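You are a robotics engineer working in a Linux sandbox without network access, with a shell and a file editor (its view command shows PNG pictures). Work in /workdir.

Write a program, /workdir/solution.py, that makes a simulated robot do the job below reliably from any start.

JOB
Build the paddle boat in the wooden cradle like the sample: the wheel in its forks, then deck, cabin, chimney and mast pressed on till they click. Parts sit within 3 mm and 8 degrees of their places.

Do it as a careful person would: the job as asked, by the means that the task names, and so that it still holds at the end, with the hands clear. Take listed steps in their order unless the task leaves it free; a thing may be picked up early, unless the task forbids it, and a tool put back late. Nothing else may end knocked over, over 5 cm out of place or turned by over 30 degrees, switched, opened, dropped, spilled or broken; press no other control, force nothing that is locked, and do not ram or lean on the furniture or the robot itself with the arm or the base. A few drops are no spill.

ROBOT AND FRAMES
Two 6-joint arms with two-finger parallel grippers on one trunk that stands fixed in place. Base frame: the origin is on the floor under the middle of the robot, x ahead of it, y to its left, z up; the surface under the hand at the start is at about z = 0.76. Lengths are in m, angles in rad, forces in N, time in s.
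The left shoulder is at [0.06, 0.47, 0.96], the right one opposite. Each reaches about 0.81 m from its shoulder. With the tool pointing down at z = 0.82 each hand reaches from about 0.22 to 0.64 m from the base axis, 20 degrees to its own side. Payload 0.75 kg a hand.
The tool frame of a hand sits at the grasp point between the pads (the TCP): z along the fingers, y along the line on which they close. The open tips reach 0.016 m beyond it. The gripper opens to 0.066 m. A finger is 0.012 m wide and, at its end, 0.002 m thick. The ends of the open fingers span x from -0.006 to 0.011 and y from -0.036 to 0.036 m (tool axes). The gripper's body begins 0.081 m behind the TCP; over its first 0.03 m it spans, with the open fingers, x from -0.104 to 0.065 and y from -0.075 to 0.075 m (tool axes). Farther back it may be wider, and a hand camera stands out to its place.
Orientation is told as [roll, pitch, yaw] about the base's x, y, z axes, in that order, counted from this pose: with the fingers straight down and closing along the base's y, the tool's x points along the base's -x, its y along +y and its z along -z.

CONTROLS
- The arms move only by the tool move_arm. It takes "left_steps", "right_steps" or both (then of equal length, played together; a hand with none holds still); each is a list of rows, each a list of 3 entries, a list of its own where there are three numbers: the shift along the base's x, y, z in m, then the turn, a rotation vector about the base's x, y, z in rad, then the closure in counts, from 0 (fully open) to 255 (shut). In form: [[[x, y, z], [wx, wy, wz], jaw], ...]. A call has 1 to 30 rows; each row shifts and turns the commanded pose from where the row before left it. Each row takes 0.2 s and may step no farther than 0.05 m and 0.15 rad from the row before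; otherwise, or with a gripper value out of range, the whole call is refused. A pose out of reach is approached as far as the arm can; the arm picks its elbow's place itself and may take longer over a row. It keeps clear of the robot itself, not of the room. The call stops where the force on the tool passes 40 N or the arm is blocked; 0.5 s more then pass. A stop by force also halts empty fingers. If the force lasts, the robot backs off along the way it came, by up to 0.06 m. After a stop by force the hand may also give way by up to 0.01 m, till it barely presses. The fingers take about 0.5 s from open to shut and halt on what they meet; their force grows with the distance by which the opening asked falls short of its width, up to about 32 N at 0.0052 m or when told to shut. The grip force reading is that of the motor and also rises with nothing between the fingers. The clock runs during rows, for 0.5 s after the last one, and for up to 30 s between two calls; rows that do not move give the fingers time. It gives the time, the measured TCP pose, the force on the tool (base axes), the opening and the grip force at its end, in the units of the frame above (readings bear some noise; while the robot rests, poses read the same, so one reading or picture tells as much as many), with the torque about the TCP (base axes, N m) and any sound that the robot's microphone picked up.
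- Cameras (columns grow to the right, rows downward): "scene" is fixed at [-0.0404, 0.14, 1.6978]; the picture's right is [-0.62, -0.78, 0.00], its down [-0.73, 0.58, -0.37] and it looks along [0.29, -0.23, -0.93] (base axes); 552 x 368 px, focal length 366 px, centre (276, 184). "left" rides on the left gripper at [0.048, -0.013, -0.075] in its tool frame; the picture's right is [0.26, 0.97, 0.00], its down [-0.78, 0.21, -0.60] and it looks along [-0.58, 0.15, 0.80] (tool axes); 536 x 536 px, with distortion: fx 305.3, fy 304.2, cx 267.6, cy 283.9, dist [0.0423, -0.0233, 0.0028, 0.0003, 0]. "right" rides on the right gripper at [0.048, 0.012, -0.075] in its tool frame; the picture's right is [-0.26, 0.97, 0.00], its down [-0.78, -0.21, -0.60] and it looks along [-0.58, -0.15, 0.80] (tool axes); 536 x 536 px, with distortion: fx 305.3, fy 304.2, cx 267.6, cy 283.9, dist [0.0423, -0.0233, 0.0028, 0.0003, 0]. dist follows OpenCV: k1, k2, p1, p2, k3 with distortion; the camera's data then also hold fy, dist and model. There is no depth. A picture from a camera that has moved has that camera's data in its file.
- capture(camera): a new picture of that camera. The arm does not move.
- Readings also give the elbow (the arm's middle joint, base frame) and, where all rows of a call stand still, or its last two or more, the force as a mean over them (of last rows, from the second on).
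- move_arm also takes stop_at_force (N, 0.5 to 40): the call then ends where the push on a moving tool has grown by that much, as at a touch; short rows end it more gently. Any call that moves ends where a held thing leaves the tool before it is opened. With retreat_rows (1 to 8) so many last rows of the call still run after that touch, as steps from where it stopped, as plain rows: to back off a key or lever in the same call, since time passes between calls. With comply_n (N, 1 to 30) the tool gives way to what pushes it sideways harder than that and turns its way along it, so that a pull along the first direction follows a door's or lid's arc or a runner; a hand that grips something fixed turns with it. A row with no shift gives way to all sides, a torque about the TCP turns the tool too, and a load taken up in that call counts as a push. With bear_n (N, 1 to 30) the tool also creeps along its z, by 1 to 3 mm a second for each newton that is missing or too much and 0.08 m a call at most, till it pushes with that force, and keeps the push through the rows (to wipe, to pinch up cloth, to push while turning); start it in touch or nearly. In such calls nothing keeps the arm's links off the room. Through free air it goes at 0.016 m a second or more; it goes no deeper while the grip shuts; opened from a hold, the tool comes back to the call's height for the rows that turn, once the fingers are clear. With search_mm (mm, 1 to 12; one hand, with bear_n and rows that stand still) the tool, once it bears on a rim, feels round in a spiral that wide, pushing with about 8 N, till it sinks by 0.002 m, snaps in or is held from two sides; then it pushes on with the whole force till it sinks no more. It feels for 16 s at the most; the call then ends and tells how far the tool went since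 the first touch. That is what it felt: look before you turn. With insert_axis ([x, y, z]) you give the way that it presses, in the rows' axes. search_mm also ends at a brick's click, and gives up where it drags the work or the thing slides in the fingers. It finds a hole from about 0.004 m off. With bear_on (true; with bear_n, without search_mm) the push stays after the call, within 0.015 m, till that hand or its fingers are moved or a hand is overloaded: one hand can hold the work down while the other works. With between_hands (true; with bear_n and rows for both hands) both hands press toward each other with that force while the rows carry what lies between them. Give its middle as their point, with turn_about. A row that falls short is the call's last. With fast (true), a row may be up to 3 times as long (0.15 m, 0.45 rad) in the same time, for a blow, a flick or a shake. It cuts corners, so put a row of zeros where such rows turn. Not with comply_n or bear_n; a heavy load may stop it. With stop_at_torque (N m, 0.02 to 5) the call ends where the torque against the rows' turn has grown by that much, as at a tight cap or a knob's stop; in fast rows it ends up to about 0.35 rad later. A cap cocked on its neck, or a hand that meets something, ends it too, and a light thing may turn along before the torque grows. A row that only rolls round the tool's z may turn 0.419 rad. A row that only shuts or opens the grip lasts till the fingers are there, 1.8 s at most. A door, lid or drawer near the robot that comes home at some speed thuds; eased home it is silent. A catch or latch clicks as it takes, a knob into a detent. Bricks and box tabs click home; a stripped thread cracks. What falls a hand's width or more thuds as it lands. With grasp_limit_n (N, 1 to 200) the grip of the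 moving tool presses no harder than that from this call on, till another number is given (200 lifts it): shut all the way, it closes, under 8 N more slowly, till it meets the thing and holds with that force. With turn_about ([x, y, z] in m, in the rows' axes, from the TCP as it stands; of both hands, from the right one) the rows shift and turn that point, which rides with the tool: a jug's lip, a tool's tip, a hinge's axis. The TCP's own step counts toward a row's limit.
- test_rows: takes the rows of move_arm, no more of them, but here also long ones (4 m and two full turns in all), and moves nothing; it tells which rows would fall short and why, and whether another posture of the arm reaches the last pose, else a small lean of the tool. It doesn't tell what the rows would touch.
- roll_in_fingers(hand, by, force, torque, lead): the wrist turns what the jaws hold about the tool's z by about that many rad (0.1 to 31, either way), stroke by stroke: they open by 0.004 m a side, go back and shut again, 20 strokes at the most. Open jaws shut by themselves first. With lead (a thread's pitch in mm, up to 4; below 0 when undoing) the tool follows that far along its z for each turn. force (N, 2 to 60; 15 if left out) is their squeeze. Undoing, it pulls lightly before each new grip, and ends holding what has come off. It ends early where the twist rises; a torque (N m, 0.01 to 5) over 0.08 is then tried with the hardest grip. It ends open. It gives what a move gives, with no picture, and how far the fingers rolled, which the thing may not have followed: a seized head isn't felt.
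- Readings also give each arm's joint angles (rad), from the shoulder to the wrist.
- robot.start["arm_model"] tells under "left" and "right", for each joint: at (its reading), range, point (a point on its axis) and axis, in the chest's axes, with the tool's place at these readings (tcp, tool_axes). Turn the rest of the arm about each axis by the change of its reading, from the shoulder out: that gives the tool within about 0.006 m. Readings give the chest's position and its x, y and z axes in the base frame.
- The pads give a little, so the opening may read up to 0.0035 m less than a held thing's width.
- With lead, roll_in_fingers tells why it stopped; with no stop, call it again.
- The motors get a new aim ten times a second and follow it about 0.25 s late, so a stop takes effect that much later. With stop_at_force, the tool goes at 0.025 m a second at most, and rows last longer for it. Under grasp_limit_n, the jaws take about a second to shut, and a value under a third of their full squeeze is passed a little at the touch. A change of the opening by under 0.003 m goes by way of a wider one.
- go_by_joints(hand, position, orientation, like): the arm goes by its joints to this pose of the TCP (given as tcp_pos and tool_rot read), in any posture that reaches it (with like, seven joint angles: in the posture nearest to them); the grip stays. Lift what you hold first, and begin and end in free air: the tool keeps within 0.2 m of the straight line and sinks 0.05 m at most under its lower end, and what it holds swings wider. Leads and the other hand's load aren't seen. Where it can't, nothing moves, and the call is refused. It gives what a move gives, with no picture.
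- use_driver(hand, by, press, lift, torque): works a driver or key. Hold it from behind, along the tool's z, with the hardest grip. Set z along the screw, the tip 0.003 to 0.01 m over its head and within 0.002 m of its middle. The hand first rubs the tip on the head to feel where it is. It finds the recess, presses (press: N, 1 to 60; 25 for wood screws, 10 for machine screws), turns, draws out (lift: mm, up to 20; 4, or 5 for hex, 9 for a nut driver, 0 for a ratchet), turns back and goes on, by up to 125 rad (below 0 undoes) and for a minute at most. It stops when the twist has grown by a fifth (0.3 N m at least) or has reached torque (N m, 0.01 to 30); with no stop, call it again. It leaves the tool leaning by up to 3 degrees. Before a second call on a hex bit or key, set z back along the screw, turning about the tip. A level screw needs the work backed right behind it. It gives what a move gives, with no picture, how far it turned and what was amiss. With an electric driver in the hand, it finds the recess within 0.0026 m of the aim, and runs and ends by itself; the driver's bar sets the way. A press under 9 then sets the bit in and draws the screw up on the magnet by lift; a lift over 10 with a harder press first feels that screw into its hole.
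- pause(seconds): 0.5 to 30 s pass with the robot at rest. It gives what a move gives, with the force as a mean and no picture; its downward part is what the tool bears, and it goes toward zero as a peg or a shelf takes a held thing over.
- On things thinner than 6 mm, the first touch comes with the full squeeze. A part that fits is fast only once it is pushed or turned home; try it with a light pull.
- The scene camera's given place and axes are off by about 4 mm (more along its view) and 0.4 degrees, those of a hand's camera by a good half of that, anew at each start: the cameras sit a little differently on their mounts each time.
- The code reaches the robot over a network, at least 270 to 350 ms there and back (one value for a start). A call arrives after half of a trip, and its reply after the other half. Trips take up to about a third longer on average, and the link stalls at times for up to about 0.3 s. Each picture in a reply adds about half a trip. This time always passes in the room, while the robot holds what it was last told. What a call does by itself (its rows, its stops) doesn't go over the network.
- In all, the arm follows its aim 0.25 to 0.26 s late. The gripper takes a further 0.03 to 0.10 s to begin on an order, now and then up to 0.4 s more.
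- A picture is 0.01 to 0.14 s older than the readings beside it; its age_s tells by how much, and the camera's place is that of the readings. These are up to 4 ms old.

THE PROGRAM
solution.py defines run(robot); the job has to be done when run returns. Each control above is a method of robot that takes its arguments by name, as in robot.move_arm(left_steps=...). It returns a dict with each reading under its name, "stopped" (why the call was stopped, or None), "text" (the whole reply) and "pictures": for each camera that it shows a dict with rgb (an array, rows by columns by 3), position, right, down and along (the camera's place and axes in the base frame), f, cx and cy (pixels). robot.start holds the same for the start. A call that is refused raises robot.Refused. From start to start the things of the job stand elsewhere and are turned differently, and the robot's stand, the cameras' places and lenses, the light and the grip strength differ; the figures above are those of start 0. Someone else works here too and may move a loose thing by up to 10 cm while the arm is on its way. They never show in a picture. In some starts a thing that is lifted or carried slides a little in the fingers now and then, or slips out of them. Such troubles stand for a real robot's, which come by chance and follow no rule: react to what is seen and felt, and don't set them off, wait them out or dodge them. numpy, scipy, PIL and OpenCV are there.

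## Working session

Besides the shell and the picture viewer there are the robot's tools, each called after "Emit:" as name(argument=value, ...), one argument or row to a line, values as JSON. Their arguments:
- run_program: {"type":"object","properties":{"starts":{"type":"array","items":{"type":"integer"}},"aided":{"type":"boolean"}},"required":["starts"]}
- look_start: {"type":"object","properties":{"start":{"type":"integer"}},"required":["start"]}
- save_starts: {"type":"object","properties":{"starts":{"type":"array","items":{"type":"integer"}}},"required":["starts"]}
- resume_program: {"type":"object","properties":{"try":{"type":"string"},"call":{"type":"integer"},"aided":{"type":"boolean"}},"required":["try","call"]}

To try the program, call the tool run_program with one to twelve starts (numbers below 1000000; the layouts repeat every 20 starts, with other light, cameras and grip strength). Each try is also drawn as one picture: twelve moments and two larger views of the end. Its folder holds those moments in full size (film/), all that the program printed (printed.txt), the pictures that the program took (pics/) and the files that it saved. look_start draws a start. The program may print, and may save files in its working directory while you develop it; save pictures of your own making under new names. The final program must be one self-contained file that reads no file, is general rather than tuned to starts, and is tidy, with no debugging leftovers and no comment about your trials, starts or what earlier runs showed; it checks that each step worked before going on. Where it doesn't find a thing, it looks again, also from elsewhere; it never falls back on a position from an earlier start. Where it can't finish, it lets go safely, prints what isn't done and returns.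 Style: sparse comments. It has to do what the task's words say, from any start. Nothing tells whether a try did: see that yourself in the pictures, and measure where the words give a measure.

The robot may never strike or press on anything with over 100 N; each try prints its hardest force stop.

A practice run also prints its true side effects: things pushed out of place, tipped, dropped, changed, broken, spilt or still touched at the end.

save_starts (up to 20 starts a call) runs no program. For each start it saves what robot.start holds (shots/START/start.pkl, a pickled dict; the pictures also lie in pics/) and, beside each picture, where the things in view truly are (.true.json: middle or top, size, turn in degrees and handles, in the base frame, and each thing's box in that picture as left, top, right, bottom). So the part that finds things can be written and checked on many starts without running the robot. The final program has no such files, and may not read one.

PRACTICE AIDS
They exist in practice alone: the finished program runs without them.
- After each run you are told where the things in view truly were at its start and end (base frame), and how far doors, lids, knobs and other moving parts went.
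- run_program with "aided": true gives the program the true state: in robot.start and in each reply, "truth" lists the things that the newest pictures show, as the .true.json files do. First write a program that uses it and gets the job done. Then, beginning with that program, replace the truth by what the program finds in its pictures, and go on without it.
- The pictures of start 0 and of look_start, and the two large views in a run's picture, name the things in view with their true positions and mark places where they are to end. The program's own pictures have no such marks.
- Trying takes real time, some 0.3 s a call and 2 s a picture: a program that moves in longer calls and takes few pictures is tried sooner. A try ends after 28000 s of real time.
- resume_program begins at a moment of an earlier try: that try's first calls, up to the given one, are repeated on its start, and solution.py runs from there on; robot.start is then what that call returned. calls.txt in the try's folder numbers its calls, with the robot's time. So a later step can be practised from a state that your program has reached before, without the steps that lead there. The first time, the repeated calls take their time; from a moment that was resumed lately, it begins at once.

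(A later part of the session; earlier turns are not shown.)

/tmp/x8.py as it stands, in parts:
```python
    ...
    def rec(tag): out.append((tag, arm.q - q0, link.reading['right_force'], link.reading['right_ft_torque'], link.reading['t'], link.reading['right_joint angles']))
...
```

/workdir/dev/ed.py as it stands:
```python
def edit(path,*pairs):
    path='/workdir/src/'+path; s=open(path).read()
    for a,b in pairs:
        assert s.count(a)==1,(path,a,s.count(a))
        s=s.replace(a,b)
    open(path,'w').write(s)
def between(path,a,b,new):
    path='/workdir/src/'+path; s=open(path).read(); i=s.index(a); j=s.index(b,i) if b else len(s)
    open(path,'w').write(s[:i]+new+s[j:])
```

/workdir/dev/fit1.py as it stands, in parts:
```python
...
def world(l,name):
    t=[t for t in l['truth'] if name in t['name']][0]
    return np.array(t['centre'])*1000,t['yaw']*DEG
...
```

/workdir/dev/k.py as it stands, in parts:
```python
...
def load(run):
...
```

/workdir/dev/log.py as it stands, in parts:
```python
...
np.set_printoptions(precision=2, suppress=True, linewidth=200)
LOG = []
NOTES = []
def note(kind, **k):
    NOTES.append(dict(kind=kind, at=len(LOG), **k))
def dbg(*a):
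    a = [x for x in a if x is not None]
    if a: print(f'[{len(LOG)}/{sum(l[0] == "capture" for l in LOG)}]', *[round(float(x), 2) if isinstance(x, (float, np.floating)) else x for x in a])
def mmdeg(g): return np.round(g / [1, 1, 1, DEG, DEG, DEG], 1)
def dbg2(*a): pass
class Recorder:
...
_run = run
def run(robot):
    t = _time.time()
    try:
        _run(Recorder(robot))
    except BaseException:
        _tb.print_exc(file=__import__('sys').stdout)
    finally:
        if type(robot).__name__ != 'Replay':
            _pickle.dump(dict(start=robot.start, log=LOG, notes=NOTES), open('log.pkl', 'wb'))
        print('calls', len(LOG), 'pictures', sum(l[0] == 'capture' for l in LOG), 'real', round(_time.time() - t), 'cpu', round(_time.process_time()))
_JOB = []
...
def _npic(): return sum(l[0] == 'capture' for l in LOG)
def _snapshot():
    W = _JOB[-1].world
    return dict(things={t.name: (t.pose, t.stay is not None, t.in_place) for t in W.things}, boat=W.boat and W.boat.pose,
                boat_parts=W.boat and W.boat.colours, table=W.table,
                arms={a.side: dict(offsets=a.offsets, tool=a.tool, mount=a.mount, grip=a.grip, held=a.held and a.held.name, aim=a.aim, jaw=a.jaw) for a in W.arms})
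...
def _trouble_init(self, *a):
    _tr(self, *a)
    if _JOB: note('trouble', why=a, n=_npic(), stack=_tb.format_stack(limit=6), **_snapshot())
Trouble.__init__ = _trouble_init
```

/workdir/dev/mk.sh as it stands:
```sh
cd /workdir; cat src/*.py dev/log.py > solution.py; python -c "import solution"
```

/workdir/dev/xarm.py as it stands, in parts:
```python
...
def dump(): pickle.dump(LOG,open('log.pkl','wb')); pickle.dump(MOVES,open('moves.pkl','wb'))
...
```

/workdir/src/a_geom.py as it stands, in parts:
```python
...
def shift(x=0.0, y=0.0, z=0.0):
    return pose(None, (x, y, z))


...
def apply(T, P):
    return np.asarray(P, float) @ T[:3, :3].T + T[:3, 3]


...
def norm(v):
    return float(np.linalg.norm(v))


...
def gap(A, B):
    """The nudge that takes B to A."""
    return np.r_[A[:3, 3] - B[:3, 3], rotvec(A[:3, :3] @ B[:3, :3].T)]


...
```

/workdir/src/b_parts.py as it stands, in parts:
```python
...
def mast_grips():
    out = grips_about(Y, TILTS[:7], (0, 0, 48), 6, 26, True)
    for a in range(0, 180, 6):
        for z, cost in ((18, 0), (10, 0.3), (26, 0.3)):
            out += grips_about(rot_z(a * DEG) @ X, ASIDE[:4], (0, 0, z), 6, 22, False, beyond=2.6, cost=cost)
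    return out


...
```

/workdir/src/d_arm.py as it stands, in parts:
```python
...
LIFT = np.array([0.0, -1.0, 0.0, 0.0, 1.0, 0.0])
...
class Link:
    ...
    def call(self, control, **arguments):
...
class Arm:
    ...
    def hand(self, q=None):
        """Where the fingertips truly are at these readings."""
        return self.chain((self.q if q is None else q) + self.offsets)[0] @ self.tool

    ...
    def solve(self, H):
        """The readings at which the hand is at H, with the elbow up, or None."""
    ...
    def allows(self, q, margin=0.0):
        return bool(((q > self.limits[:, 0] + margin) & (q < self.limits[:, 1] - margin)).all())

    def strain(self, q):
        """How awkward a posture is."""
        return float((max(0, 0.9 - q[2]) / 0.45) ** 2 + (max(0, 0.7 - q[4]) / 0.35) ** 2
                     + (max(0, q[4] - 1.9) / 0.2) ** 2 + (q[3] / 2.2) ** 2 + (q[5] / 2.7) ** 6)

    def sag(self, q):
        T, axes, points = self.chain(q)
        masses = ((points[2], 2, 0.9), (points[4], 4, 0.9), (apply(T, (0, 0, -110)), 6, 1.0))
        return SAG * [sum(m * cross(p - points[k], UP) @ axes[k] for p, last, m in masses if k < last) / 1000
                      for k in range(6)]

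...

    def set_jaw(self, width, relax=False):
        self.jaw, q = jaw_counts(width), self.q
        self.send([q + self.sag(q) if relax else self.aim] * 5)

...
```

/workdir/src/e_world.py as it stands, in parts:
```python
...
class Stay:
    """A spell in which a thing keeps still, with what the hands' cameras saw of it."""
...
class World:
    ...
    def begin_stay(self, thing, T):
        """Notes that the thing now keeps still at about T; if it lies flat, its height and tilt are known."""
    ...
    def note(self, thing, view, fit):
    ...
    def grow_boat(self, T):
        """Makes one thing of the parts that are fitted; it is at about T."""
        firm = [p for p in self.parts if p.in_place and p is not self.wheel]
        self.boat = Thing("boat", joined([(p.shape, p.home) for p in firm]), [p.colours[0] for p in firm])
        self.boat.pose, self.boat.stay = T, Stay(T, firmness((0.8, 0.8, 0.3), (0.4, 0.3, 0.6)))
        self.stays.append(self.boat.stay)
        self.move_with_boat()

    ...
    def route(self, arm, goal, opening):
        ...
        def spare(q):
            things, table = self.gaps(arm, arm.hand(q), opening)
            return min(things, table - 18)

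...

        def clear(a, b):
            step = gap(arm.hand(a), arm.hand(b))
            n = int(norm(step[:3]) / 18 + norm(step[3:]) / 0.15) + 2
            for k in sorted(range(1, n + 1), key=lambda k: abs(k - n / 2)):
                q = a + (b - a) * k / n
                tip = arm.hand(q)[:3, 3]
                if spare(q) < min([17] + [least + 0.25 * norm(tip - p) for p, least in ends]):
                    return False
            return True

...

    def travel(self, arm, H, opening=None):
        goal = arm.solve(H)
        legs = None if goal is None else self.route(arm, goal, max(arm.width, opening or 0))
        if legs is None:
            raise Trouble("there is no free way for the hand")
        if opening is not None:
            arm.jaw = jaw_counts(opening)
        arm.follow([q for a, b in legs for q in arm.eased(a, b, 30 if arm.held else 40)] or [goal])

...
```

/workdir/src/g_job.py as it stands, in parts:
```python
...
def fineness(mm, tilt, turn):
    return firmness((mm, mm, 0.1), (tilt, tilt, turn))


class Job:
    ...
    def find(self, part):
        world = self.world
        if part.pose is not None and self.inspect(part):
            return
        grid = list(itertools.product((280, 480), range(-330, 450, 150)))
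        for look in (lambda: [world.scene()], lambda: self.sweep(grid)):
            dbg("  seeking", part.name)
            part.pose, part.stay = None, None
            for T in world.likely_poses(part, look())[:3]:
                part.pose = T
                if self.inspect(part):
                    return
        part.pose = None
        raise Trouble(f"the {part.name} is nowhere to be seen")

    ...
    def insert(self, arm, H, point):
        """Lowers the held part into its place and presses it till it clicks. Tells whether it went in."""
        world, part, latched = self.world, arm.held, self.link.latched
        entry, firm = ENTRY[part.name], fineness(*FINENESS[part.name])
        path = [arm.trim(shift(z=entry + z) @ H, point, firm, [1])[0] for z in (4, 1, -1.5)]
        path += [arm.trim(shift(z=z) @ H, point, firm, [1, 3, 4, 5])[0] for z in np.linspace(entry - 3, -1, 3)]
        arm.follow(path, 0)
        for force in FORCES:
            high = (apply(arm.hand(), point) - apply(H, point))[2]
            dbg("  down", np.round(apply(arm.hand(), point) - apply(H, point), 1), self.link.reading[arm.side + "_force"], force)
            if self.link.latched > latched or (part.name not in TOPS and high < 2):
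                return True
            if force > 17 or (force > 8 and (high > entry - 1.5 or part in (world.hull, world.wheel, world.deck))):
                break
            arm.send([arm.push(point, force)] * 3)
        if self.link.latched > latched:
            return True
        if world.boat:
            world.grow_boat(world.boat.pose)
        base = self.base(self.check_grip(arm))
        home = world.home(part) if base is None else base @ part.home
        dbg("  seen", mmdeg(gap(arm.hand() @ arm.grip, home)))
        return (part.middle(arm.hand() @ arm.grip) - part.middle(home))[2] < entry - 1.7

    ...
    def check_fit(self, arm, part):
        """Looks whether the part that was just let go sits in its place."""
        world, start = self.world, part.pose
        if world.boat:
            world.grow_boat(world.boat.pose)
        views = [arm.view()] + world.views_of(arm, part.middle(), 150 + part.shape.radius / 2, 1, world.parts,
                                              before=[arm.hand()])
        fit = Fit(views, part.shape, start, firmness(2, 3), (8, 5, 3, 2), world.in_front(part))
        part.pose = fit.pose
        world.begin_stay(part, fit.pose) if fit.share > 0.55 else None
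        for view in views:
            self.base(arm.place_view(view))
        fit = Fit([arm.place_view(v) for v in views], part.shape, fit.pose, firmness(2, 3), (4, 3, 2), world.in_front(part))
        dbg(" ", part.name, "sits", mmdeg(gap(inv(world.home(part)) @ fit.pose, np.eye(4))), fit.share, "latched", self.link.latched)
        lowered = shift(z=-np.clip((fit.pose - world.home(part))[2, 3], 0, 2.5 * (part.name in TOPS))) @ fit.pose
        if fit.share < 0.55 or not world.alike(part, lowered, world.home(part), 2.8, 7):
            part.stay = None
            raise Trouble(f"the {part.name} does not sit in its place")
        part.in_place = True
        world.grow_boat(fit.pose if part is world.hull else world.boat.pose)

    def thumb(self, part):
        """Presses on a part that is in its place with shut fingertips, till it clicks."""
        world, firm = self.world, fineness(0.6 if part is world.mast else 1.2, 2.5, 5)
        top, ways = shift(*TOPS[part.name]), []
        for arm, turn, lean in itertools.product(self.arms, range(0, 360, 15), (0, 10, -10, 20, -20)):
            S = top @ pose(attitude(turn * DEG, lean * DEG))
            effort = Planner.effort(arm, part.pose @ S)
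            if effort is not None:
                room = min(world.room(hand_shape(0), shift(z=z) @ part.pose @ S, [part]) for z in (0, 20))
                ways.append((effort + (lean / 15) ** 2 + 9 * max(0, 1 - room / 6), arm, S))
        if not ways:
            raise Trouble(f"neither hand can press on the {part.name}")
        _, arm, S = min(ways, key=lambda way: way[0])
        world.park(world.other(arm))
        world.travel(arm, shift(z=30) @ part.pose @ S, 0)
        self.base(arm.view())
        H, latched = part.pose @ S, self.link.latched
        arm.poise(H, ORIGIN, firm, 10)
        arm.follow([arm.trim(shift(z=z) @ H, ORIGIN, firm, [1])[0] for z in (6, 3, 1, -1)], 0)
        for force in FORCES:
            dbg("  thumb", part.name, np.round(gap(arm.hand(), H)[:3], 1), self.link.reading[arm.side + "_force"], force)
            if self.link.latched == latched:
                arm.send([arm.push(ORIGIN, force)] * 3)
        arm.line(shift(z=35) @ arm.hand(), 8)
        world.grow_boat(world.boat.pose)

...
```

```bash
cd /workdir/dev; cat > a_.py <<'E'
from ed import *
edit('b_parts.py',("((18, 0), (10, 0.3), (26, 0.3))","((21, 0), (14, 0.4), (27, 0.3))"))
edit('d_arm.py',("(max(0, 0.9 - q[2]) / 0.45) ** 2","(max(0, 1.35 - q[2]) / 0.35) ** 2"),
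("""    def set_jaw(self""",'''    def feel(self, force, wide):
        """Bears down and feels round for the hole."""
        rows = [[[0, 0, 0], [0, 0, 0], self.jaw]] * 5
        reply = self.link.call("move_arm", **{self.side + "_steps": rows}, bear_n=force, search_mm=wide,
                               insert_axis=[0, 0, -1])
        dbg("  feel", [l for l in reply["text"].splitlines() if not l.startswith(("left", "right", "chest"))])
        self.aim = self.q + self.sag(self.q)

    def set_jaw(self'''))
between('e_world.py','        def clear(a, b):','    def travel(self','''        def clear(a, b, margin):
            step = gap(arm.hand(a), arm.hand(b))
            n = int(norm(step[:3]) / (margin + 1) + norm(step[3:]) / 0.15) + 2
            for k in sorted(range(1, n + 1), key=lambda k: abs(k - n / 2)):
                q = a + (b - a) * k / n
                tip = arm.hand(q)[:3, 3]
                if spare(q) < min([margin] + [least + max(norm(tip - p) - 10, 0) * margin / 70 for p, least in ends]):
                    return False
            return True

        def risen(q):
            ups = [q + k * LIFT for k in (0.06, 0.12, 0.2, 0.3, 0.42)]
            ups += [arm.solve(shift(z=z) @ arm.hand(q)) for z in (45, 100)]
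            return [q] + [up for up in ups if up is not None and arm.allows(up)]

        ups = sorted(itertools.product(risen(start), risen(goal)), key=lambda ab: sum(arm.hand(q)[2, 3] for q in ab))
        for margin in (17, 7):
            upright = functools.cache(lambda a, b: a == b or clear(np.array(a), np.array(b), margin))
            for a, b in ups:
                if upright(tuple(start), tuple(a)) and upright(tuple(b), tuple(goal)) and clear(a, b, margin):
                    return [leg for leg in ((start, a), (a, b), (b, goal)) if norm(leg[0] - leg[1]) > 1e-6]
        return None

''')
edit('g_job.py',("""        world, firm = self.world, fineness(0.6 if part is world.mast else 1.2, 2.5, 5)
""","""        world = self.world
        firm = fineness(0.6 if part is world.mast else 1.2, 2.5, 5)
"""),
("""        world.begin_stay(part, fit.pose) if fit.share > 0.55 else None
""","""        if fit.share > 0.55:
            world.begin_stay(part, fit.pose)
"""),
("""        if self.link.latched > latched:
            return True
        if world.boat:
            world.grow_boat(world.boat.pose)
        base =""","""        if self.link.latched == latched and part in (world.cabin, world.chimney, world.mast):
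            arm.feel(15, 4)
            dbg("  felt", np.round(apply(arm.hand(), point) - apply(H, point), 1), self.link.reading[arm.side + "_force"])
        if self.link.latched > latched:
            return True
        if world.boat:
            world.grow_boat(world.boat.pose)
        base ="""))
s=open('log.py').read()
s=s.replace("boat_parts=W.boat and W.boat.colours, table=W.table,","""boat_parts=W.boat and W.boat.colours, table=W.table, feet=W.feet, latched=W.link.latched, surveyed=_JOB[-1].surveyed,
                stays=[(st.pose, st.anchor, st.firm, [(a.side, q, se, w) for a, q, se, w in st.sights], next((t.name for t in W.things + [W.boat] if t and t.stay is st), None)) for st in W.stays],""")
s+='''_step = Job.step
def _logged_step(self):
    note('step', n=_npic(), **_snapshot())
    return _step(self)
Job.step = _logged_step
def revive(job, s):
    W = job.world; W.table = s['table']; W.feet = s['feet']; W.link.latched = s['latched']; job.surveyed = s['surveyed']
    for t in W.things: t.pose, _, t.in_place = s['things'][t.name]
    if s['boat'] is not None: W.grow_boat(s['boat'])
    W.stays = []
    for P, A, firm, sights, name in s['stays']:
        st = Stay(A, firm); st.pose = P; st.sights = [(W.arms[a == 'right'], q, se, w) for a, q, se, w in sights]; W.stays.append(st)
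        for t in W.things + [W.boat]:
            if t and t.name == name: t.stay = st
    for a in W.arms:
        for k, v in s['arms'][a.side].items(): setattr(a, k, v)
        a.held = next((p for p in W.parts if p.name == a.held), None)
def resume_from(run_name, at, then=None):
    def _run2(robot):
        L = _pickle.load(open('/workdir/runs/' + run_name + '/log.pkl', 'rb'))
        now, robot.start = robot.start, L['start']
        job = Job(robot); job.link.reading = now
        revive(job, next(x for x in L['notes'] if x['kind'] in ('step', 'state') and x['at'] == at))
        (then or Job.build)(job)
    globals()['_run'] = _run2
'''
s=s.replace("_pickle.dump(dict(start=robot.start, log=LOG","_pickle.dump(dict(start=rec.start, first=robot.start, log=LOG").replace("_run(Recorder(robot))","rec = Recorder(robot); _run(rec)")
open('log.py','w').write(s)
E
python a_.py; sh mk.sh; sed -i 's/def say(w): return .*/def say(w): return f"{w.arm.side[0]}{np.degrees(np.arccos(-w.hand[2,2])):.0f}\/{w.arm.solve(w.hand)[2]:.1f}"/' t6.py; (python t6.py "range(0,10)" > /tmp/a.txt &  python t6.py "range(10,20)" > /tmp/b.txt; wait); cat /tmp/a.txt /tmp/b.txt
```

```text
0 [322. -38.] ma r22/1.3>r22/1.2_(2.8) hu l10/1.9>l10/1.2(1.3) wh l8/1.7~r10/1.2(6.6) de r0/2.3>r0/1.3(0.1) ca r0/1.7>r0/1.4(0.0) ch r10/2.2>r10/1.4(0.4) ma l2/1.7~r0/1.5(5.7) 10s
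1 [422.  62.] ma r12/0.8>r12/1.6_(10.5) hu l10/2.2>l10/1.3(0.6) wh FAIL de r20/2.0>r20/0.9(4.1) ca r30/1.3>r30/1.0(3.6) ch r40/1.0>r40/1.3_(4.6) ch l10/1.6>l10/1.3(0.3) ma r2/1.4~l20/1.2(6.9) 18s
2 [422.  62.] hu l10/2.2>l10/1.3(0.5) wh FAIL de r20/2.1>r20/0.9(4.2) ca r20/1.4>r20/0.8(3.8) ch l30/1.1>l30/1.6(3.4) ma r2/1.4~l20/1.2(7.6) 3s
3 [372.  12.] ch l0/1.3>l0/1.5_(0.1) hu l10/1.9>l10/1.3(0.9) wh l0/1.8>l0/1.3(0.0) de r10/2.2>r10/1.1(1.3) ca r10/2.1>r10/1.1(0.9) ch l10/1.7>l10/1.3(0.3) ma r6/0.9~l20/1.1(9.8) 10s
4 [372. 112.] ma l2/1.3>l2/2.1_(1.5) hu l0/2.3>l0/1.5(0.0) wh FAIL de FAIL ca l20/1.2>l20/1.7(2.0) ch l30/1.0>l30/1.9(3.8) ma l2/2.1~r30/1.2(7.4) 8s
5 [322. -38.] ma r2/1.5>r2/1.4_(0.2) hu l10/1.9>l10/1.1(0.7) wh l8/1.3~r10/1.2(6.7) de r0/2.4>r0/1.3(0.2) ca r0/2.1>r0/1.4(0.1) ch r10/1.4>r10/1.4(0.3) ma r2/1.4~l20/1.0(7.6) 7s
6 [372. -38.] ma r2/1.6>r2/1.1_(2.2) hu l20/2.2>l20/1.2(1.7) wh l8/1.1~r20/1.2(7.8) de r0/2.2>r0/1.1(0.5) ca r10/1.0>r10/1.3(1.4) ch r10/1.6>r10/1.2(0.5) ma l2/1.2~r0/1.3(5.9) 7s
7 [372. 112.] hu l0/1.8>l0/1.5(0.0) wh FAIL de l20/0.9>l20/1.8(3.0) ca l10/1.2>l10/1.6(1.0) ch l20/1.2>l20/1.8(1.5) ma FAIL 12s
8 [322.  12.] hu l0/1.5>l0/1.3(1.0) wh l0/1.6>l0/1.5(0.0) de r10/2.3>r10/1.3(0.8) ca r10/1.3>r10/1.3(0.4) ch r10/1.1>r10/1.1(1.2) ma r2/1.6~l20/1.3(6.7) 1s
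9 [322. -38.] ma r2/1.5>r2/1.3_(0.1) hu l10/1.8>l10/1.2(1.3) wh l8/1.6~r10/1.2(6.7) de r0/2.3>r0/1.3(0.1) ca r0/1.8>r0/1.4(0.0) ch FAIL ma r2/1.3~l20/1.0(7.7) 16s
10 [372.  62.] hu l0/2.3>l0/1.3(0.2) wh FAIL de r20/1.2>r20/1.0(3.1) ca l10/1.3>l10/1.4(0.3) ch l0/1.4>l0/1.4(0.0) ma l6/1.5~r20/1.2(8.3) 2s
11 [372. 112.] ma l22/2.0>l22/1.1_(2.4) hu l0/1.6>l0/1.6(0.5) wh l0/1.8>l0/1.7(0.0) de l20/1.0>l20/1.8(2.5) ca r40/1.0>r40/1.6_(5.6) ca l10/1.2>l10/1.6(0.4) ch l0/1.5>l0/1.6(0.0) ma r2/1.0~l10/1.4(6.6) 14s
12 [372.  12.] hu l10/2.2>l10/1.2(0.5) wh l8/1.3~r20/0.9(8.4) de r10/2.1>r10/1.1(1.3) ca r10/2.0>r10/1.1(1.0) ch r20/1.7>r20/1.1(1.7) ma r2/1.4~l20/1.1(7.1) 2s
13 [372.  12.] hu l10/2.2>l10/1.2(0.5) wh l8/1.6~r20/0.9(8.3) de r10/2.1>r10/1.1(1.2) ca r20/1.3>r20/1.2(1.9) ch l10/1.3>l10/1.3(0.3) ma r2/1.6~l20/1.1(8.5) 2s
14 [422. 162.] ca l0/1.7>l0/1.8_(0.0) hu l0/2.1>l0/1.5(0.0) wh l0/1.6>l0/1.7(0.0) de l20/1.1>l20/1.7(1.9) ca l0/1.8>l0/1.5(0.0) ch l10/1.1>l10/1.7(0.9) ma r23/1.1~l20/1.6(8.5) 3s
15 [322.  12.] ma FAIL hu l0/2.3>l0/1.2(0.3) wh l8/1.8~r20/1.1(7.5) de r10/2.3>r10/1.3(0.8) ca r10/1.8>r10/1.3(0.3) ch l10/1.3>l10/1.5(0.3) ma r0/1.3>r0/1.3(0.3) 9s
16 [372. 112.] hu l0/2.1>l0/1.5(0.0) wh FAIL de l20/1.1>l20/1.8(1.9) ca l20/1.0>l20/1.7(2.5) ch l0/1.3>l0/1.6(0.0) ma r2/1.5~l10/1.4(5.7) 3s
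17 [422.  62.] ch l0/1.3>l0/1.4_(0.1) ma r22/1.0>r22/1.0_(3.9) hu l10/2.0>l10/1.3(0.4) wh FAIL de r20/1.3>r20/0.9(4.1) ca r10/1.3>r10/1.5_(0.7) ca l20/1.0>l20/1.3(2.7) ch l10/1.6>l10/1.3(0.3) ma r22/1.0~l30/1.3(9.7) 13s
18 [322.  62.] ma l2/1.1>l2/2.0_(1.1) hu l0/2.1>l0/1.5(0.7) wh l8/2.0~r20/0.7(9.9) de r10/2.1>r10/0.9(2.1) ca r10/1.6>r10/1.0(1.4) ch l20/1.0>l20/1.8(2.1) ma l2/2.0~r10/1.2(6.0) 11s
19 [422. 112.] ma l2/1.3>l2/1.8_(0.4) hu l0/2.2>l0/1.3(0.2) wh l0/1.7>l0/1.6(0.0) de l20/0.9>l20/1.7(3.8) ca l30/0.9>l30/1.7(4.4) ch l30/1.1>l30/1.8(3.4) ma l2/1.8~r30/0.9(9.0) 4s
```

```bash
cd /workdir/dev; python - <<'E'
s=open('log.py').read()
s=s.replace("""for x in a])
def mmdeg""","""for x in a], file=_DBG, flush=True)
def mmdeg""").replace("LOG = []\n","LOG = []\nimport io as _io\n_DBG = _io.StringIO()\n",1)
s=s.replace("        print('calls', len(LOG)","        open('dbg.txt', 'w').write(_DBG.getvalue())\n        print('calls', len(LOG)")
s=s.replace("    if _JOB: note('trouble'","    dbg('!!', *a)\n    if _JOB: note('trouble'")
open('log.py','w').write(s)
E
sed -i '/dbg("TROUBLE")/d' ../src/g_job.py; sh mk.sh
```

```text
(no output)
```

Emit:
run_program(
  starts=[12,8,7,2],
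)

```text
start 12: the program ran to its end; ended at 613 s after 300 calls; force stops 0; side effects: none; picture: runs/020_start12/film.png
truly, at the start (base frame, m): red hull middle [0.366, 0.369, 0.774], turned 59.0 degrees; green paddle wheel middle [0.418, 0.155, 0.779], turned -100.0 degrees; yellow deck middle [0.323, -0.216, 0.766], turned -95.0 degrees; blue cabin middle [0.419, -0.281, 0.778], turned -9.0 degrees; orange chimney middle [0.401, -0.119, 0.782], turned 38.0 degrees; purple mast middle [0.283, -0.044, 0.764], turned -166.0 degrees; glued sample boat middle [0.502, 0.076, 0.817], turned -90.0 degrees; kitchen scale tare button middle [0.519, -0.255, 0.779], slid to -0.0 (shut 0.0, open 0.002); marker pen middle [0.555, 0.1, 0.769], turned -78.0 degrees; kitchen scale middle [0.605, -0.2, 0.769], turned -90.0 degrees; olive towel middle [0.695, 0.199, 0.781]
truly, at the end (base frame, m): red hull middle [0.375, 0.013, 0.784], turned -90.0 degrees; green paddle wheel middle [0.374, 0.077, 0.791], turned -90.0 degrees; yellow deck middle [0.375, 0.013, 0.798], turned -90.0 degrees; blue cabin middle [0.375, 0.003, 0.816], turned 90.0 degrees; orange chimney middle [0.375, 0.039, 0.82], turned 37.0 degrees; purple mast middle [0.375, -0.025, 0.831], turned 91.0 degrees; kitchen scale tare button middle [0.519, -0.255, 0.779], slid to -0.0 (shut 0.0, open 0.002); kitchen scale middle [0.605, -0.2, 0.769], turned -90.0 degrees; glued sample boat middle [0.502, 0.076, 0.817], turned -90.0 degrees
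truly, parts that move: kitchen scale tare button slides from 0 (shut) to 2 (open) mm: -0 at the start, -0 to -0 on the way, -0 at the end; sealer timer turns from -120 (shut) to 120 (open) degrees: -51.4 at the start, -51.4 to -51.4 on the way, -51.4 at the end; sealer arm turns from -20 (shut) to 0 (open) degrees: -20 at the start, -20 to -20 on the way, -20 at the end
The boat is built.
calls 300 pictures 87 real 440 cpu 49

start 8: the program ran to its end; ended at 532 s after 246 calls; force stops 0; side effects: none; picture: runs/020_start8/film.png
truly, at the start (base frame, m): red hull middle [0.462, 0.225, 0.774], turned -179.0 degrees; green paddle wheel middle [0.377, 0.148, 0.779], turned -85.0 degrees; yellow deck middle [0.259, -0.205, 0.766], turned -93.0 degrees; blue cabin middle [0.403, -0.074, 0.778], turned 151.0 degrees; orange chimney middle [0.46, -0.062, 0.782], turned 66.0 degrees; purple mast middle [0.36, -0.127, 0.764], turned 119.0 degrees; glued sample boat middle [0.452, 0.076, 0.817], turned -90.0 degrees; marker pen middle [0.505, 0.1, 0.769], turned -78.0 degrees; kitchen scale tare button middle [0.469, -0.255, 0.779], slid to -0.0 (shut 0.0, open 0.002); olive towel middle [0.645, 0.199, 0.781]; kitchen scale middle [0.555, -0.2, 0.769], turned -90.0 degrees; power bank middle [0.734, 0.229, 0.768], turned -90.0 degrees; sealer timer middle [0.677, -0.117, 0.79], turned to -51.4 degrees (shut -120.0, open 120.0)
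truly, at the end (base frame, m): red hull middle [0.325, 0.013, 0.784], turned -90.0 degrees; green paddle wheel middle [0.327, 0.077, 0.791], turned -90.0 degrees; yellow deck middle [0.325, 0.013, 0.798], turned -90.0 degrees; blue cabin middle [0.325, 0.003, 0.816], turned -90.0 degrees; orange chimney middle [0.326, 0.039, 0.82], turned 112.0 degrees; purple mast middle [0.325, -0.025, 0.831], turned 94.0 degrees; kitchen scale tare button middle [0.469, -0.255, 0.779], slid to -0.0 (shut 0.0, open 0.002); kitchen scale middle [0.555, -0.2, 0.769], turned -90.0 degrees; glued sample boat middle [0.452, 0.076, 0.817], turned -90.0 degrees; marker pen middle [0.505, 0.1, 0.769], turned -78.0 degrees
truly, parts that move: kitchen scale tare button slides from 0 (shut) to 2 (open) mm: -0 at the start, -0 to -0 on the way, -0 at the end; sealer timer turns from -120 (shut) to 120 (open) degrees: -51.4 at the start, -51.4 to -51.4 on the way, -51.4 at the end; sealer arm turns from -20 (shut) to 0 (open) degrees: -20 at the start, -20 to -20 on the way, -20 at the end
the deck is not where it was
The boat is built.
calls 246 pictures 84 real 382 cpu 58

start 7: the program ran to its end; ended at 675 s after 324 calls; force stops 0; side effects: none; picture: runs/020_start7/film.png
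truly, at the start (base frame, m): red hull middle [0.475, 0.382, 0.774], turned 8.0 degrees; green paddle wheel middle [0.342, 0.257, 0.779], turned -90.0 degrees; yellow deck middle [0.327, -0.102, 0.766], turned -95.0 degrees; blue cabin middle [0.441, 0.058, 0.778], turned 80.0 degrees; orange chimney middle [0.43, -0.008, 0.782], turned -51.0 degrees; purple mast middle [0.432, -0.181, 0.764], turned -58.0 degrees; glued sample boat middle [0.502, 0.176, 0.817], turned -90.0 degrees; kitchen scale tare button middle [0.519, -0.155, 0.779], slid to -0.0 (shut 0.0, open 0.002); marker pen middle [0.555, 0.2, 0.769], turned -78.0 degrees; kitchen scale middle [0.605, -0.1, 0.769], turned -90.0 degrees; olive towel middle [0.695, 0.3, 0.781]; sealer timer middle [0.727, -0.016, 0.79], turned to -51.4 degrees (shut -120.0, open 120.0)
truly, at the end (base frame, m): red hull middle [0.374, 0.115, 0.784], turned -90.0 degrees; green paddle wheel middle [0.374, 0.178, 0.791], turned -90.0 degrees; yellow deck middle [0.374, 0.116, 0.797], turned -90.0 degrees; blue cabin middle [0.374, 0.105, 0.816], turned 91.0 degrees; orange chimney middle [0.374, 0.141, 0.82], turned -79.0 degrees; purple mast middle [0.374, 0.078, 0.831], turned 89.0 degrees; glued sample boat middle [0.502, 0.176, 0.817], turned -90.0 degrees; kitchen scale tare button middle [0.519, -0.155, 0.779], slid to -0.0 (shut 0.0, open 0.002); marker pen middle [0.555, 0.2, 0.769], turned -78.0 degrees
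truly, parts that move: kitchen scale tare button slides from 0 (shut) to 2 (open) mm: -0 at the start, -0 to -0 on the way, -0 at the end; sealer timer turns from -120 (shut) to 120 (open) degrees: -51.4 at the start, -51.4 to -51.4 on the way, -51.4 at the end; sealer arm turns from -20 (shut) to 0 (open) degrees: -20 at the start, -20 to -20 on the way, -20 at the end
The boat is built.
calls 324 pictures 89 real 468 cpu 59

start 2: the program ran to its end; ended at 467 s after 212 calls; force stops 0; side effects: boat mast is still touched; picture: runs/020_start2/film.png
truly, at the start (base frame, m): red hull middle [0.36, 0.297, 0.774], turned -84.0 degrees; green paddle wheel middle [0.457, 0.207, 0.779], turned -70.0 degrees; yellow deck middle [0.34, -0.164, 0.766], turned -93.0 degrees; blue cabin middle [0.435, -0.24, 0.778], turned 68.0 degrees; orange chimney middle [0.424, -0.074, 0.782], turned -146.0 degrees; purple mast middle [0.436, -0.153, 0.764], turned -70.0 degrees; kitchen scale tare button middle [0.569, -0.205, 0.779], slid to -0.0 (shut 0.0, open 0.002); kitchen scale middle [0.655, -0.15, 0.769], turned -90.0 degrees; glued sample boat middle [0.552, 0.126, 0.817], turned -90.0 degrees; marker pen middle [0.605, 0.15, 0.769], turned -78.0 degrees; sealer timer middle [0.777, -0.067, 0.79], turned to -51.4 degrees (shut -120.0, open 120.0)
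truly, at the end (base frame, m): red hull middle [0.425, 0.063, 0.784], turned -90.0 degrees; green paddle wheel middle [0.424, 0.126, 0.791], turned -89.0 degrees; yellow deck middle [0.425, 0.063, 0.798], turned -90.0 degrees; blue cabin middle [0.425, 0.053, 0.816], turned 90.0 degrees; orange chimney middle [0.424, 0.089, 0.82], turned 174.0 degrees; purple mast middle [0.416, -0.003, 0.894], turned 159.0 degrees; glued sample boat middle [0.552, 0.126, 0.817], turned -90.0 degrees; kitchen scale tare button middle [0.569, -0.205, 0.779], slid to -0.0 (shut 0.0, open 0.002); marker pen middle [0.605, 0.15, 0.769], turned -78.0 degrees; kitchen scale middle [0.655, -0.15, 0.769], turned -90.0 degrees; sealer timer middle [0.777, -0.067, 0.79], turned to -51.4 degrees (shut -120.0, open 120.0); olive towel middle [0.745, 0.249, 0.781]
truly, parts that move: kitchen scale tare button slides from 0 (shut) to 2 (open) mm: -0 at the start, -0 to -0 on the way, -0 at the end; sealer timer turns from -120 (shut) to 120 (open) degrees: -51.4 at the start, -51.4 to -51.4 on the way, -51.4 at the end; top stock drawer slides from 0 (shut) to 475 (open) mm: 0 at the start, 0 to 0 on the way, 0 at the end; second stock drawer slides from 0 (shut) to 475 (open) mm: 0 at the start, 0 to 0 on the way, 0 at the end; tool cupboard door turns from 0 (shut) to 108 (open) degrees: 0 at the start, 0 to 0 on the way, 0 at the end
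he mast down
there is no room to put the mast down
there is no room to put the mast down
there is no room to put the mast down
there is no room to put the mast down
there is no room to put the mast down
there is no room to put the mast down
there is no room to put the mast down
there is no room to put the mast down
there is no room to put the mast down
there is no room to put the mast down
there is no room to put the mast down
there is no room to put the mast down
there is no room to put the mast down
there is no room to put the mast down
there is no room to put the mast down
there is no room to put the mast down
there is no room to put the mast down
there is no room to put the mast down
there is no room to put the mast down
there is no room to put the mast down
there is no room to put the mast down
there is no room to put the mast down
there is no room to put the mast down
there is no room to put the mast down
there is no room to put the mast down
there is no room to put the mast down
there is no room to put the mast down
there is no room to put the mast down
there is no room to put the mast down
there is no room to put the mast down
there is no room to put the mast down
there is no room to put the mast down
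there is no room to put the mast down
there is no room to put the mast down
there is no room to put the mast down
there is no room to put the mast down
there is no room to put the mast down
there is no room to put the mast down
there is no room to put the mast down
there is no room to put the mast down
there is no room to put the mast down
there is no room to put the mast down
there is no room to put the mast down
there is no room to put the mast down
there is no room to put the mast down
there is no room to put the mast down
there is no room to put the mast down
there is no room to put the mast down
there is no room to put the mast down
there is no room to put the mast down
there is no room to put the mast down
there is no room to put the mast down
there is no room to put the mast down
there is no room to put the mast down
there is no room to put the mast down
there is no room to put the mast down
there is no room to put the mast down
there is no room to put the mast down
there is no room to put the mast down
there is no room to put the mast down
there is no room to put the mast down
there is no room to put the mast down
there is no room to put the mast down
there is no room to put the mast down
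Not fitted: mast
calls 212 pictures 74 real 366 cpu 87
```

View /workdir/runs/020_start12/film.png

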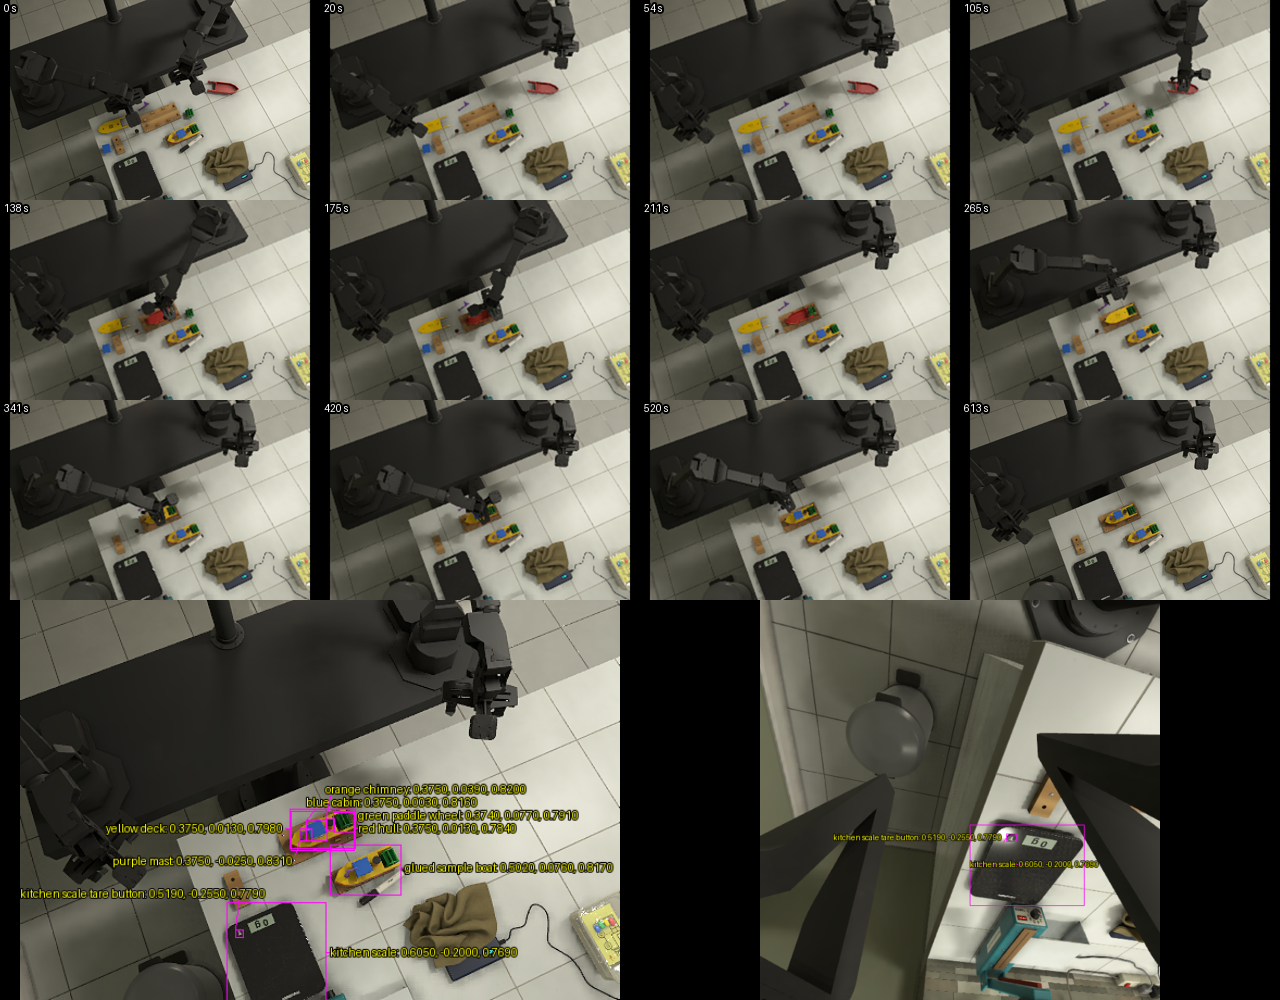

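```bash
cd /workdir; mkdir -p keep; cp -r src keep/src020; for s in 12 8 7; do echo == $s; grep -A99 "chimney . *.*True" runs/020_start$s/dbg.txt | cut -c1-250; done; echo == 2;  head -75 runs/020_start2/dbg.txt | cut -c1-250
```

```text
== 12
[185/63] chimney right right True 1.7
[194/65]   at grip 2 [ 3.6 -1.6 -0.8 -0.4 -0.7  0.5]
[197/66]   grip changed [-0.2 -4.1 -1.8  2.7 -0.9 -0.5]
[199/67]   grip changed [-0.4  0.2  1.8 -1.4  1.   0.2]
[199/67]   look 10.4
[207/68]   grip changed [-0.8  0.2  3.2 -0.9  1.6  0.5]
[207/68]   look 7.15
[213/69]   grip changed [-0.9  0.1 -0.4  0.  -3.7 -0.1]
[213/69]   look 4.3
[222/70]   grip changed [ 1.7 -0.2 -2.8  0.5  2.  -0.3]
[222/70]   look 9.12
[231/71]   grip changed [-0.7  0.4  2.5 -0.7  1.   0.2]
[231/71]   look 2.7
[238/71]   down [ 0.2  1.  -0.7] [-8.1, -11.3, 2.0] 4
[239/71]   down [ 0.3  1.1 -0.9] [-2.0, -2.3, 0.2] 8
[240/71]   down [ 0.   0.9 -1.2] [2.2, 4.9, 4.3] 12
[241/71]   heard snap
[241/71]   down [ 0.   1.1 -1.7] [9.6, 15.1, 8.2] 17
[246/73]   chimney sits [ 0.  -0.1  0.1 -0.6  1.  76.3] 0.87 latched 3
[250/75] mast right left True 7.0
[258/77]   at grip 1 [ 1.  -0.2 -0.  -0.2  0.2  0.1]
[261/78]   grip changed [-0.1 -1.  -0.7 -0.3 -0.4 -0.1]
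[265/80]   other hand sees [-0.6 -2.3 -0.  -0.4 -0.5 -0.1] 0.94 102
[267/81]   other hand sees [ 0.4  0.  -0.2  0.2 -0.2  0.2] 0.93 106
[268/81]   taker at [-0.6  1.4 -0.8  0.3  0.2  0.1]
[273/82]   grip changed [-1.2 -0.1 -0.9  0.9 -0.4  1.9]
[275/83]   look 17.21
[283/84]   grip changed [-0.2  0.1  1.   0.1 -0.6  0.8]
[283/84]   look 3.62
[292/85]   look 1.22
[293/85]   down [ 0.1 -1.8  1.4] [-2.4, 2.3, 4.5] 4
[294/85]   heard snap
[294/85]   down [-0.6  0.8  1. ] [-12.5, 16.9, -1.6] 8
[299/87]   mast sits [ 0.1 -0.3 -0.2 -0.3 -0.1  0.1] 0.95 latched 4
== 8
[167/61] chimney right right True 1.4
[174/63]   at grip 0 [ 0.5 -0.2 -0.7 -0.2  0.1 -0.6]
[179/65]   grip changed [-0.7  0.2  2.6  0.   0.9 -0. ]
[179/65]   look 8.78
[183/66]   grip changed [ 1.3 -0.2 -2.  -0.1 -0.5 -0. ]
[183/66]   look 5.66
[187/67]   grip changed [-0.4  0.1 -1.9  0.4 -2.4 -0.2]
[187/67]   look 3.28
[194/68]   look 1.11
[195/68]   heard snap
[195/68]   down [0.  0.9 1.4] [-3.2, -4.7, 4.4] 4
[200/70]   chimney sits [  0.3  -0.1   0.7   0.2  -0.7 135.3] 0.87 latched 3
[204/72] mast right left True 6.7
[211/74]   at grip 0 [ 0.5  0.1  0.2  0.2 -0.4 -0.2]
[214/75]   grip changed [ 0.4 -0.3 -1.1 -0.1 -0.7  0.3]
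[216/76]   grip changed [-0.   0.   2.1  0.   1.7  0.4]
[218/77]   other hand sees [ 1.2 -2.3  0.7 -0.1 -0.6  0.3] 0.82 108
[220/78]   other hand sees [-0.4  0.2  0.6  0.1  0.   0.3] 0.84 100
[221/78]   taker at [-0.8 -0.5  0.7 -0.1  0.1 -0.2]
[226/79]   grip changed [-0.5 -1.3  0.3 -1.8 -1.3 -3.5]
[228/80]   look 11.12
[232/81]   look 2.15
[237/82]   look 0.71
[238/82]   down [ 1.1 -2.   1.1] [-0.8, 2.2, 5.3] 4
[239/82]   down [ 1.  -2.   0.9] [-2.4, 4.4, 1.9] 8
[240/82]   heard snap
[240/82]   down [ 0.2 -1.  -0.1] [-4.0, 5.5, 3.1] 12
[245/84]   mast sits [-0.  -0.2  0.3  0.1  0.   4.4] 0.97 latched 4
== 7
[181/62] chimney left left True 1.6
[189/64]   at grip 0 [-0.2 -0.4 -0.8 -0.   0.2  0. ]
[192/65]   grip changed [-0.6 -0.2  1.2 -0.3  0.4  0.2]
[194/66]   look 17.8
[197/67]   look 1.07
[198/67]   heard snap
[198/67]   down [ 1.  -1.6  0.2] [-4.3, 2.6, 5.0] 4
[203/69]   chimney sits [ 0.3  0.2  0.   0.3  0.  57.7] 0.83 latched 3
[208/71] mast right left True 6.1
[215/73]   at grip 0 [ 2.4  0.2  0.3  0.1 -0.5 -0.3]
[218/74]   grip changed [-1.1 -2.3 -2.3 -5.8 -2.1  0.4]
[222/76]   other hand sees [ 0.9  0.4 -0.5  0.3  0.3 -0.6] 0.87 118
[224/77]   other hand sees [ 0.3 -0.1  0.1 -0.2 -0.1 -0.3] 0.93 111
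[225/77]   taker at [-0.1  0.7  0.   0.2  0.1 -0.1]
[232/79]   look 13.43
[239/80]   grip changed [ 0.1 -0.1 -1.7  0.  -1.2 -1.5]
[239/80]   look 3.11
[241/81]   look 1.14
[242/81]   down [ 1.6 -3.1  2.6] [0.0, 0.6, 6.1] 4
[243/81]   down [ 1.  -2.6  2.4] [1.6, -1.7, 2.2] 8
[244/81]   down [ 0.9 -2.5  2.1] [-0.5, 0.1, 2.5] 12
[245/81]   down [ 0.1 -1.7  1.8] [-4.8, 4.1, 5.8] 17
[246/81]   heard pop
[246/81]   down [-0.2 -1.3  1.5] [3.5, -3.8, 13.8] 23
[247/82]   seen [-0.4 -0.6  1.9  0.5  0.6 -1.5]
[252/84]   mast sits [ 0.2 -0.1  0.8  0.2  0.  -1.4] 0.9 latched 2
[264/85]   thumb mast [-0.1 -1.5  1.2] [-5.2, 7.3, 2.9] 4
[265/85]   thumb mast [-0.1 -1.3  1.1] [1.0, -1.8, 2.4] 8
[266/85]   thumb mast [-0.2 -1.2  1.1] [0.9, -0.9, 5.6] 12
[267/85]   thumb mast [-0.8 -1.   1. ] [0.3, -1.7, 8.5] 17
[268/85]   thumb mast [-1.  -0.7  1. ] [5.0, -5.4, 14.4] 23
[269/85]   thumb mast [-1.4 -0.4  1. ] [1.6, -2.3, 16.8] 30
[282/86]   thumb mast [-0.3 -0.1  1.3] [-5.0, 6.4, 1.4] 4
[283/86]   thumb mast [-0.8  0.1  1. ] [2.2, -2.1, 2.3] 8
[284/86]   thumb mast [-1.6  0.7  1. ] [0.8, 0.3, 4.1] 12
[285/86]   thumb mast [-2.6  1.1  0.8] [1.0, 2.5, 7.5] 17
[286/86]   thumb mast [-2.9  1.2  0.8] [6.0, -6.1, 13.8] 23
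[287/86]   thumb mast [-2.9  1.4  0.9] [4.2, -4.3, 16.0] 30
[293/87]   thumb chimney [-0.6 -0.2  0.8] [-0.3, 1.2, 6.7] 4
[294/87]   thumb chimney [-0.6 -0.1  0.6] [4.2, -3.7, 3.4] 8
[295/87]   thumb chimney [-0.7  0.2  0.6] [8.7, -8.6, 9.0] 12
[296/87]   thumb chimney [-0.9  0.3  0.7] [9.6, -8.2, 12.9] 17
[297/87]   thumb chimney [-0.9  0.3  0.7] [3.1, -3.2, 14.6] 23
[298/87]   thumb chimney [-0.8  0.4  0.7] [5.4, -5.7, 18.4] 30
[305/88]   thumb cabin [ 0.8 -0.5  3.1] [-3.5, 3.8, 7.9] 4
[306/88]   thumb cabin [ 0.9 -0.6  2.9] [5.2, -3.1, 5.7] 8
[307/88]   thumb cabin [ 0.7 -0.7  2.8] [9.4, -6.2, 10.3] 12
[308/88]   thumb cabin [ 0.8 -0.7  2.8] [2.7, -1.7, 11.3] 17
[309/88]   thumb cabin [ 0.8 -0.8  2.9] [7.7, -5.1, 18.9] 23
[310/88]   thumb cabin [ 0.8 -0.7  2.8] [8.1, -5.9, 20.5] 30
[316/89]   thumb deck [ 6.6 -6.3 30.7] [-9.9, 11.2, 33.0] 4
[317/89]   thumb deck [ 6.5 -6.6 30.7] [-5.1, 4.9, 0.9] 8
[318/89]   thumb deck [ 6.4 -6.6 30.7] [-1.8, 1.3, 6.3] 12
[319/89]   thumb deck [ 6.3 -6.4 30.6] [1.7, -2.8, 12.0] 17
[320/89]   thumb deck [ 6.4 -6.4 30.6] [0.9, 0.2, 16.4] 23
[321/89]   thumb deck [ 6.3 -6.3 30.6] [1.5, 0.0, 19.2] 30
== 2
[37/17] hull left left True 0.5
[39/18] !! the hull is not where it was
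[43/20] hull left left True 0.5
[52/22]   at grip 0 [-0.4 -1.3 -0.9  0.3  0.8 -0. ]
[55/23]   grip changed [-0.3  1.2  0.5  0.2 -0.  -0.1]
[59/25]   look 5.4
[61/26]   look 1.07
[62/26]   down [ 1.1 -1.3  1.1] [0.9, -1.1, 3.3] 4
[67/28]   hull sits [ 0.3 -0.  -0.4 -0.4 -0.  -0.5] 0.97 latched 0
[71/30] wheel left left True 0.0
[78/32]   at grip 0 [ 0.9 -0.6  0.4  0.4  0.1 -0.2]
[81/33]   grip changed [-0.7  1.  -0.1 -0.4 -0.6 -0.1]
[83/34]   look 10.49
[86/35]   look 1.4
[87/35]   down [ 0.7  0.5 -3.2] [-8.9, 8.3, 3.0] 4
[92/37]   wheel sits [   0.     0.4    0.5  126.5 -127.6    0.3] 0.79 latched 0
[97/39] deck right right True 4.5
[105/41]   at grip 0 [ 2.4  1.1  0.4  0.2 -0.3  0.4]
[108/42]   grip changed [-0.2 -2.  -0.5 -0.6  0.1 -0. ]
[112/44]   look 5.81
[114/45]   look 0.85
[115/45]   down [-0.3  0.6  2.4] [-3.4, -4.6, 4.2] 4
[116/45]   heard snap
[116/45]   down [-0.7  0.6  1.8] [4.6, 6.5, 2.9] 8
[121/47]   deck sits [ 0.1 -0.6  0.9  0.5  0.2  0.2] 0.97 latched 1
[125/49] cabin right right True 4.2
[133/51]   at grip 1 [ 0.8 -2.1  0.3 -0.5 -0.6 -0.2]
[136/52]   grip changed [-0.1 -1.7 -0.9 -0.2  0.3  0.5]
[138/53]   look 9.87
[145/54]   look 0.81
[146/54]   down [1.2 0.8 6.7] [-11.9, -13.1, 8.2] 4
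[147/54]   down [1.3 1.  6.6] [0.2, -1.1, 3.2] 8
[148/54]   down [1.3 0.8 6.5] [4.7, 4.4, 6.6] 12
[149/54]   heard snap stopped in row 5 (right hand): it sank and bears again, or is held from two sides; the commanded pose is now the measured one
[149/54]   feel ['t: 326.2', 'the right tool went since the first touch: [-0.002, 0.0003, -0.0052]', 'heard: snap', 'stopped in row 5 (right hand): it sank and bears again, or is held from two sides; the commanded pose is now the measured one']
[149/54]   felt [-0.9  1.2  1.4] [-7.1, -7.3, -0.6]
[154/56]   cabin sits [   0.4   -0.4    1.5   -0.5   -0.3 -179.8] 0.84 latched 2
[158/58] chimney left left True 3.4
[166/60]   at grip 0 [ 1.  -0.8  0.1 -0.3 -0.1 -0.3]
[171/62]   look 18.05
[176/63]   look 2.68
[182/64]   look 1.56
[185/65]   look 1.22
[186/65]   heard snap
[186/65]   down [ 0.5 -0.4 -0.2] [-5.9, 7.2, 4.2] 4
[191/67]   chimney sits [ 0.4  0.3 -0.7  0.1 -0.2 43.4] 0.89 latched 3
[196/69] mast right left True 8.7
[204/71]   at grip 0 [ 1.8  2.1 -0.2  0.1 -0.1  0.3]
[207/72]   grip changed [-1.4  1.   0.7  0.   4.4 -0.4]
[209/73]   grip changed [-0.5  0.4 -3.5 -0.7 -3.9 -0.6]
[211/74]   other hand sees [ 1.2 -2.1  2.3  0.4  0.  -0.2] 0.25 30
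[211/74] !! the mast is not seen in the other hand
[212/74] !! there is no room to put the mast down
[212/74] !! there is no room to put the mast down
[212/74] !! there is no room to put the mast down
[212/74] !! there is no room to put the mast down
[212/74] !! there is no room to put the mast down
[212/74] !! there is no room to put the mast down
[212/74] !! there is no room to put the mast down
[212/74] !! there is no room to put the mast down
[212/74] !! there is no room to put the mast down
[212/74] !! there is no room to put the mast down
[212/74] !! there is no room to put the mast down
[212/74] !! there is no room to put the mast down
[212/74] !! there is no room to put the mast down
[212/74] !! there is no room to put the mast down
[212/74] !! there is no room to put the mast down
[212/74] !! there is no room to put the mast down
[212/74] !! there is no room to put the mast down
[212/74] !! there is no room to put the mast down
[212/74] !! there is no room to put the mast down
[212/74] !! there is no room to put the mast down
[212/74] !! there is no room to put the mast down
[212/74] !! there is no room to put the mast down
[212/74] !! there is no room to put the mast down
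```

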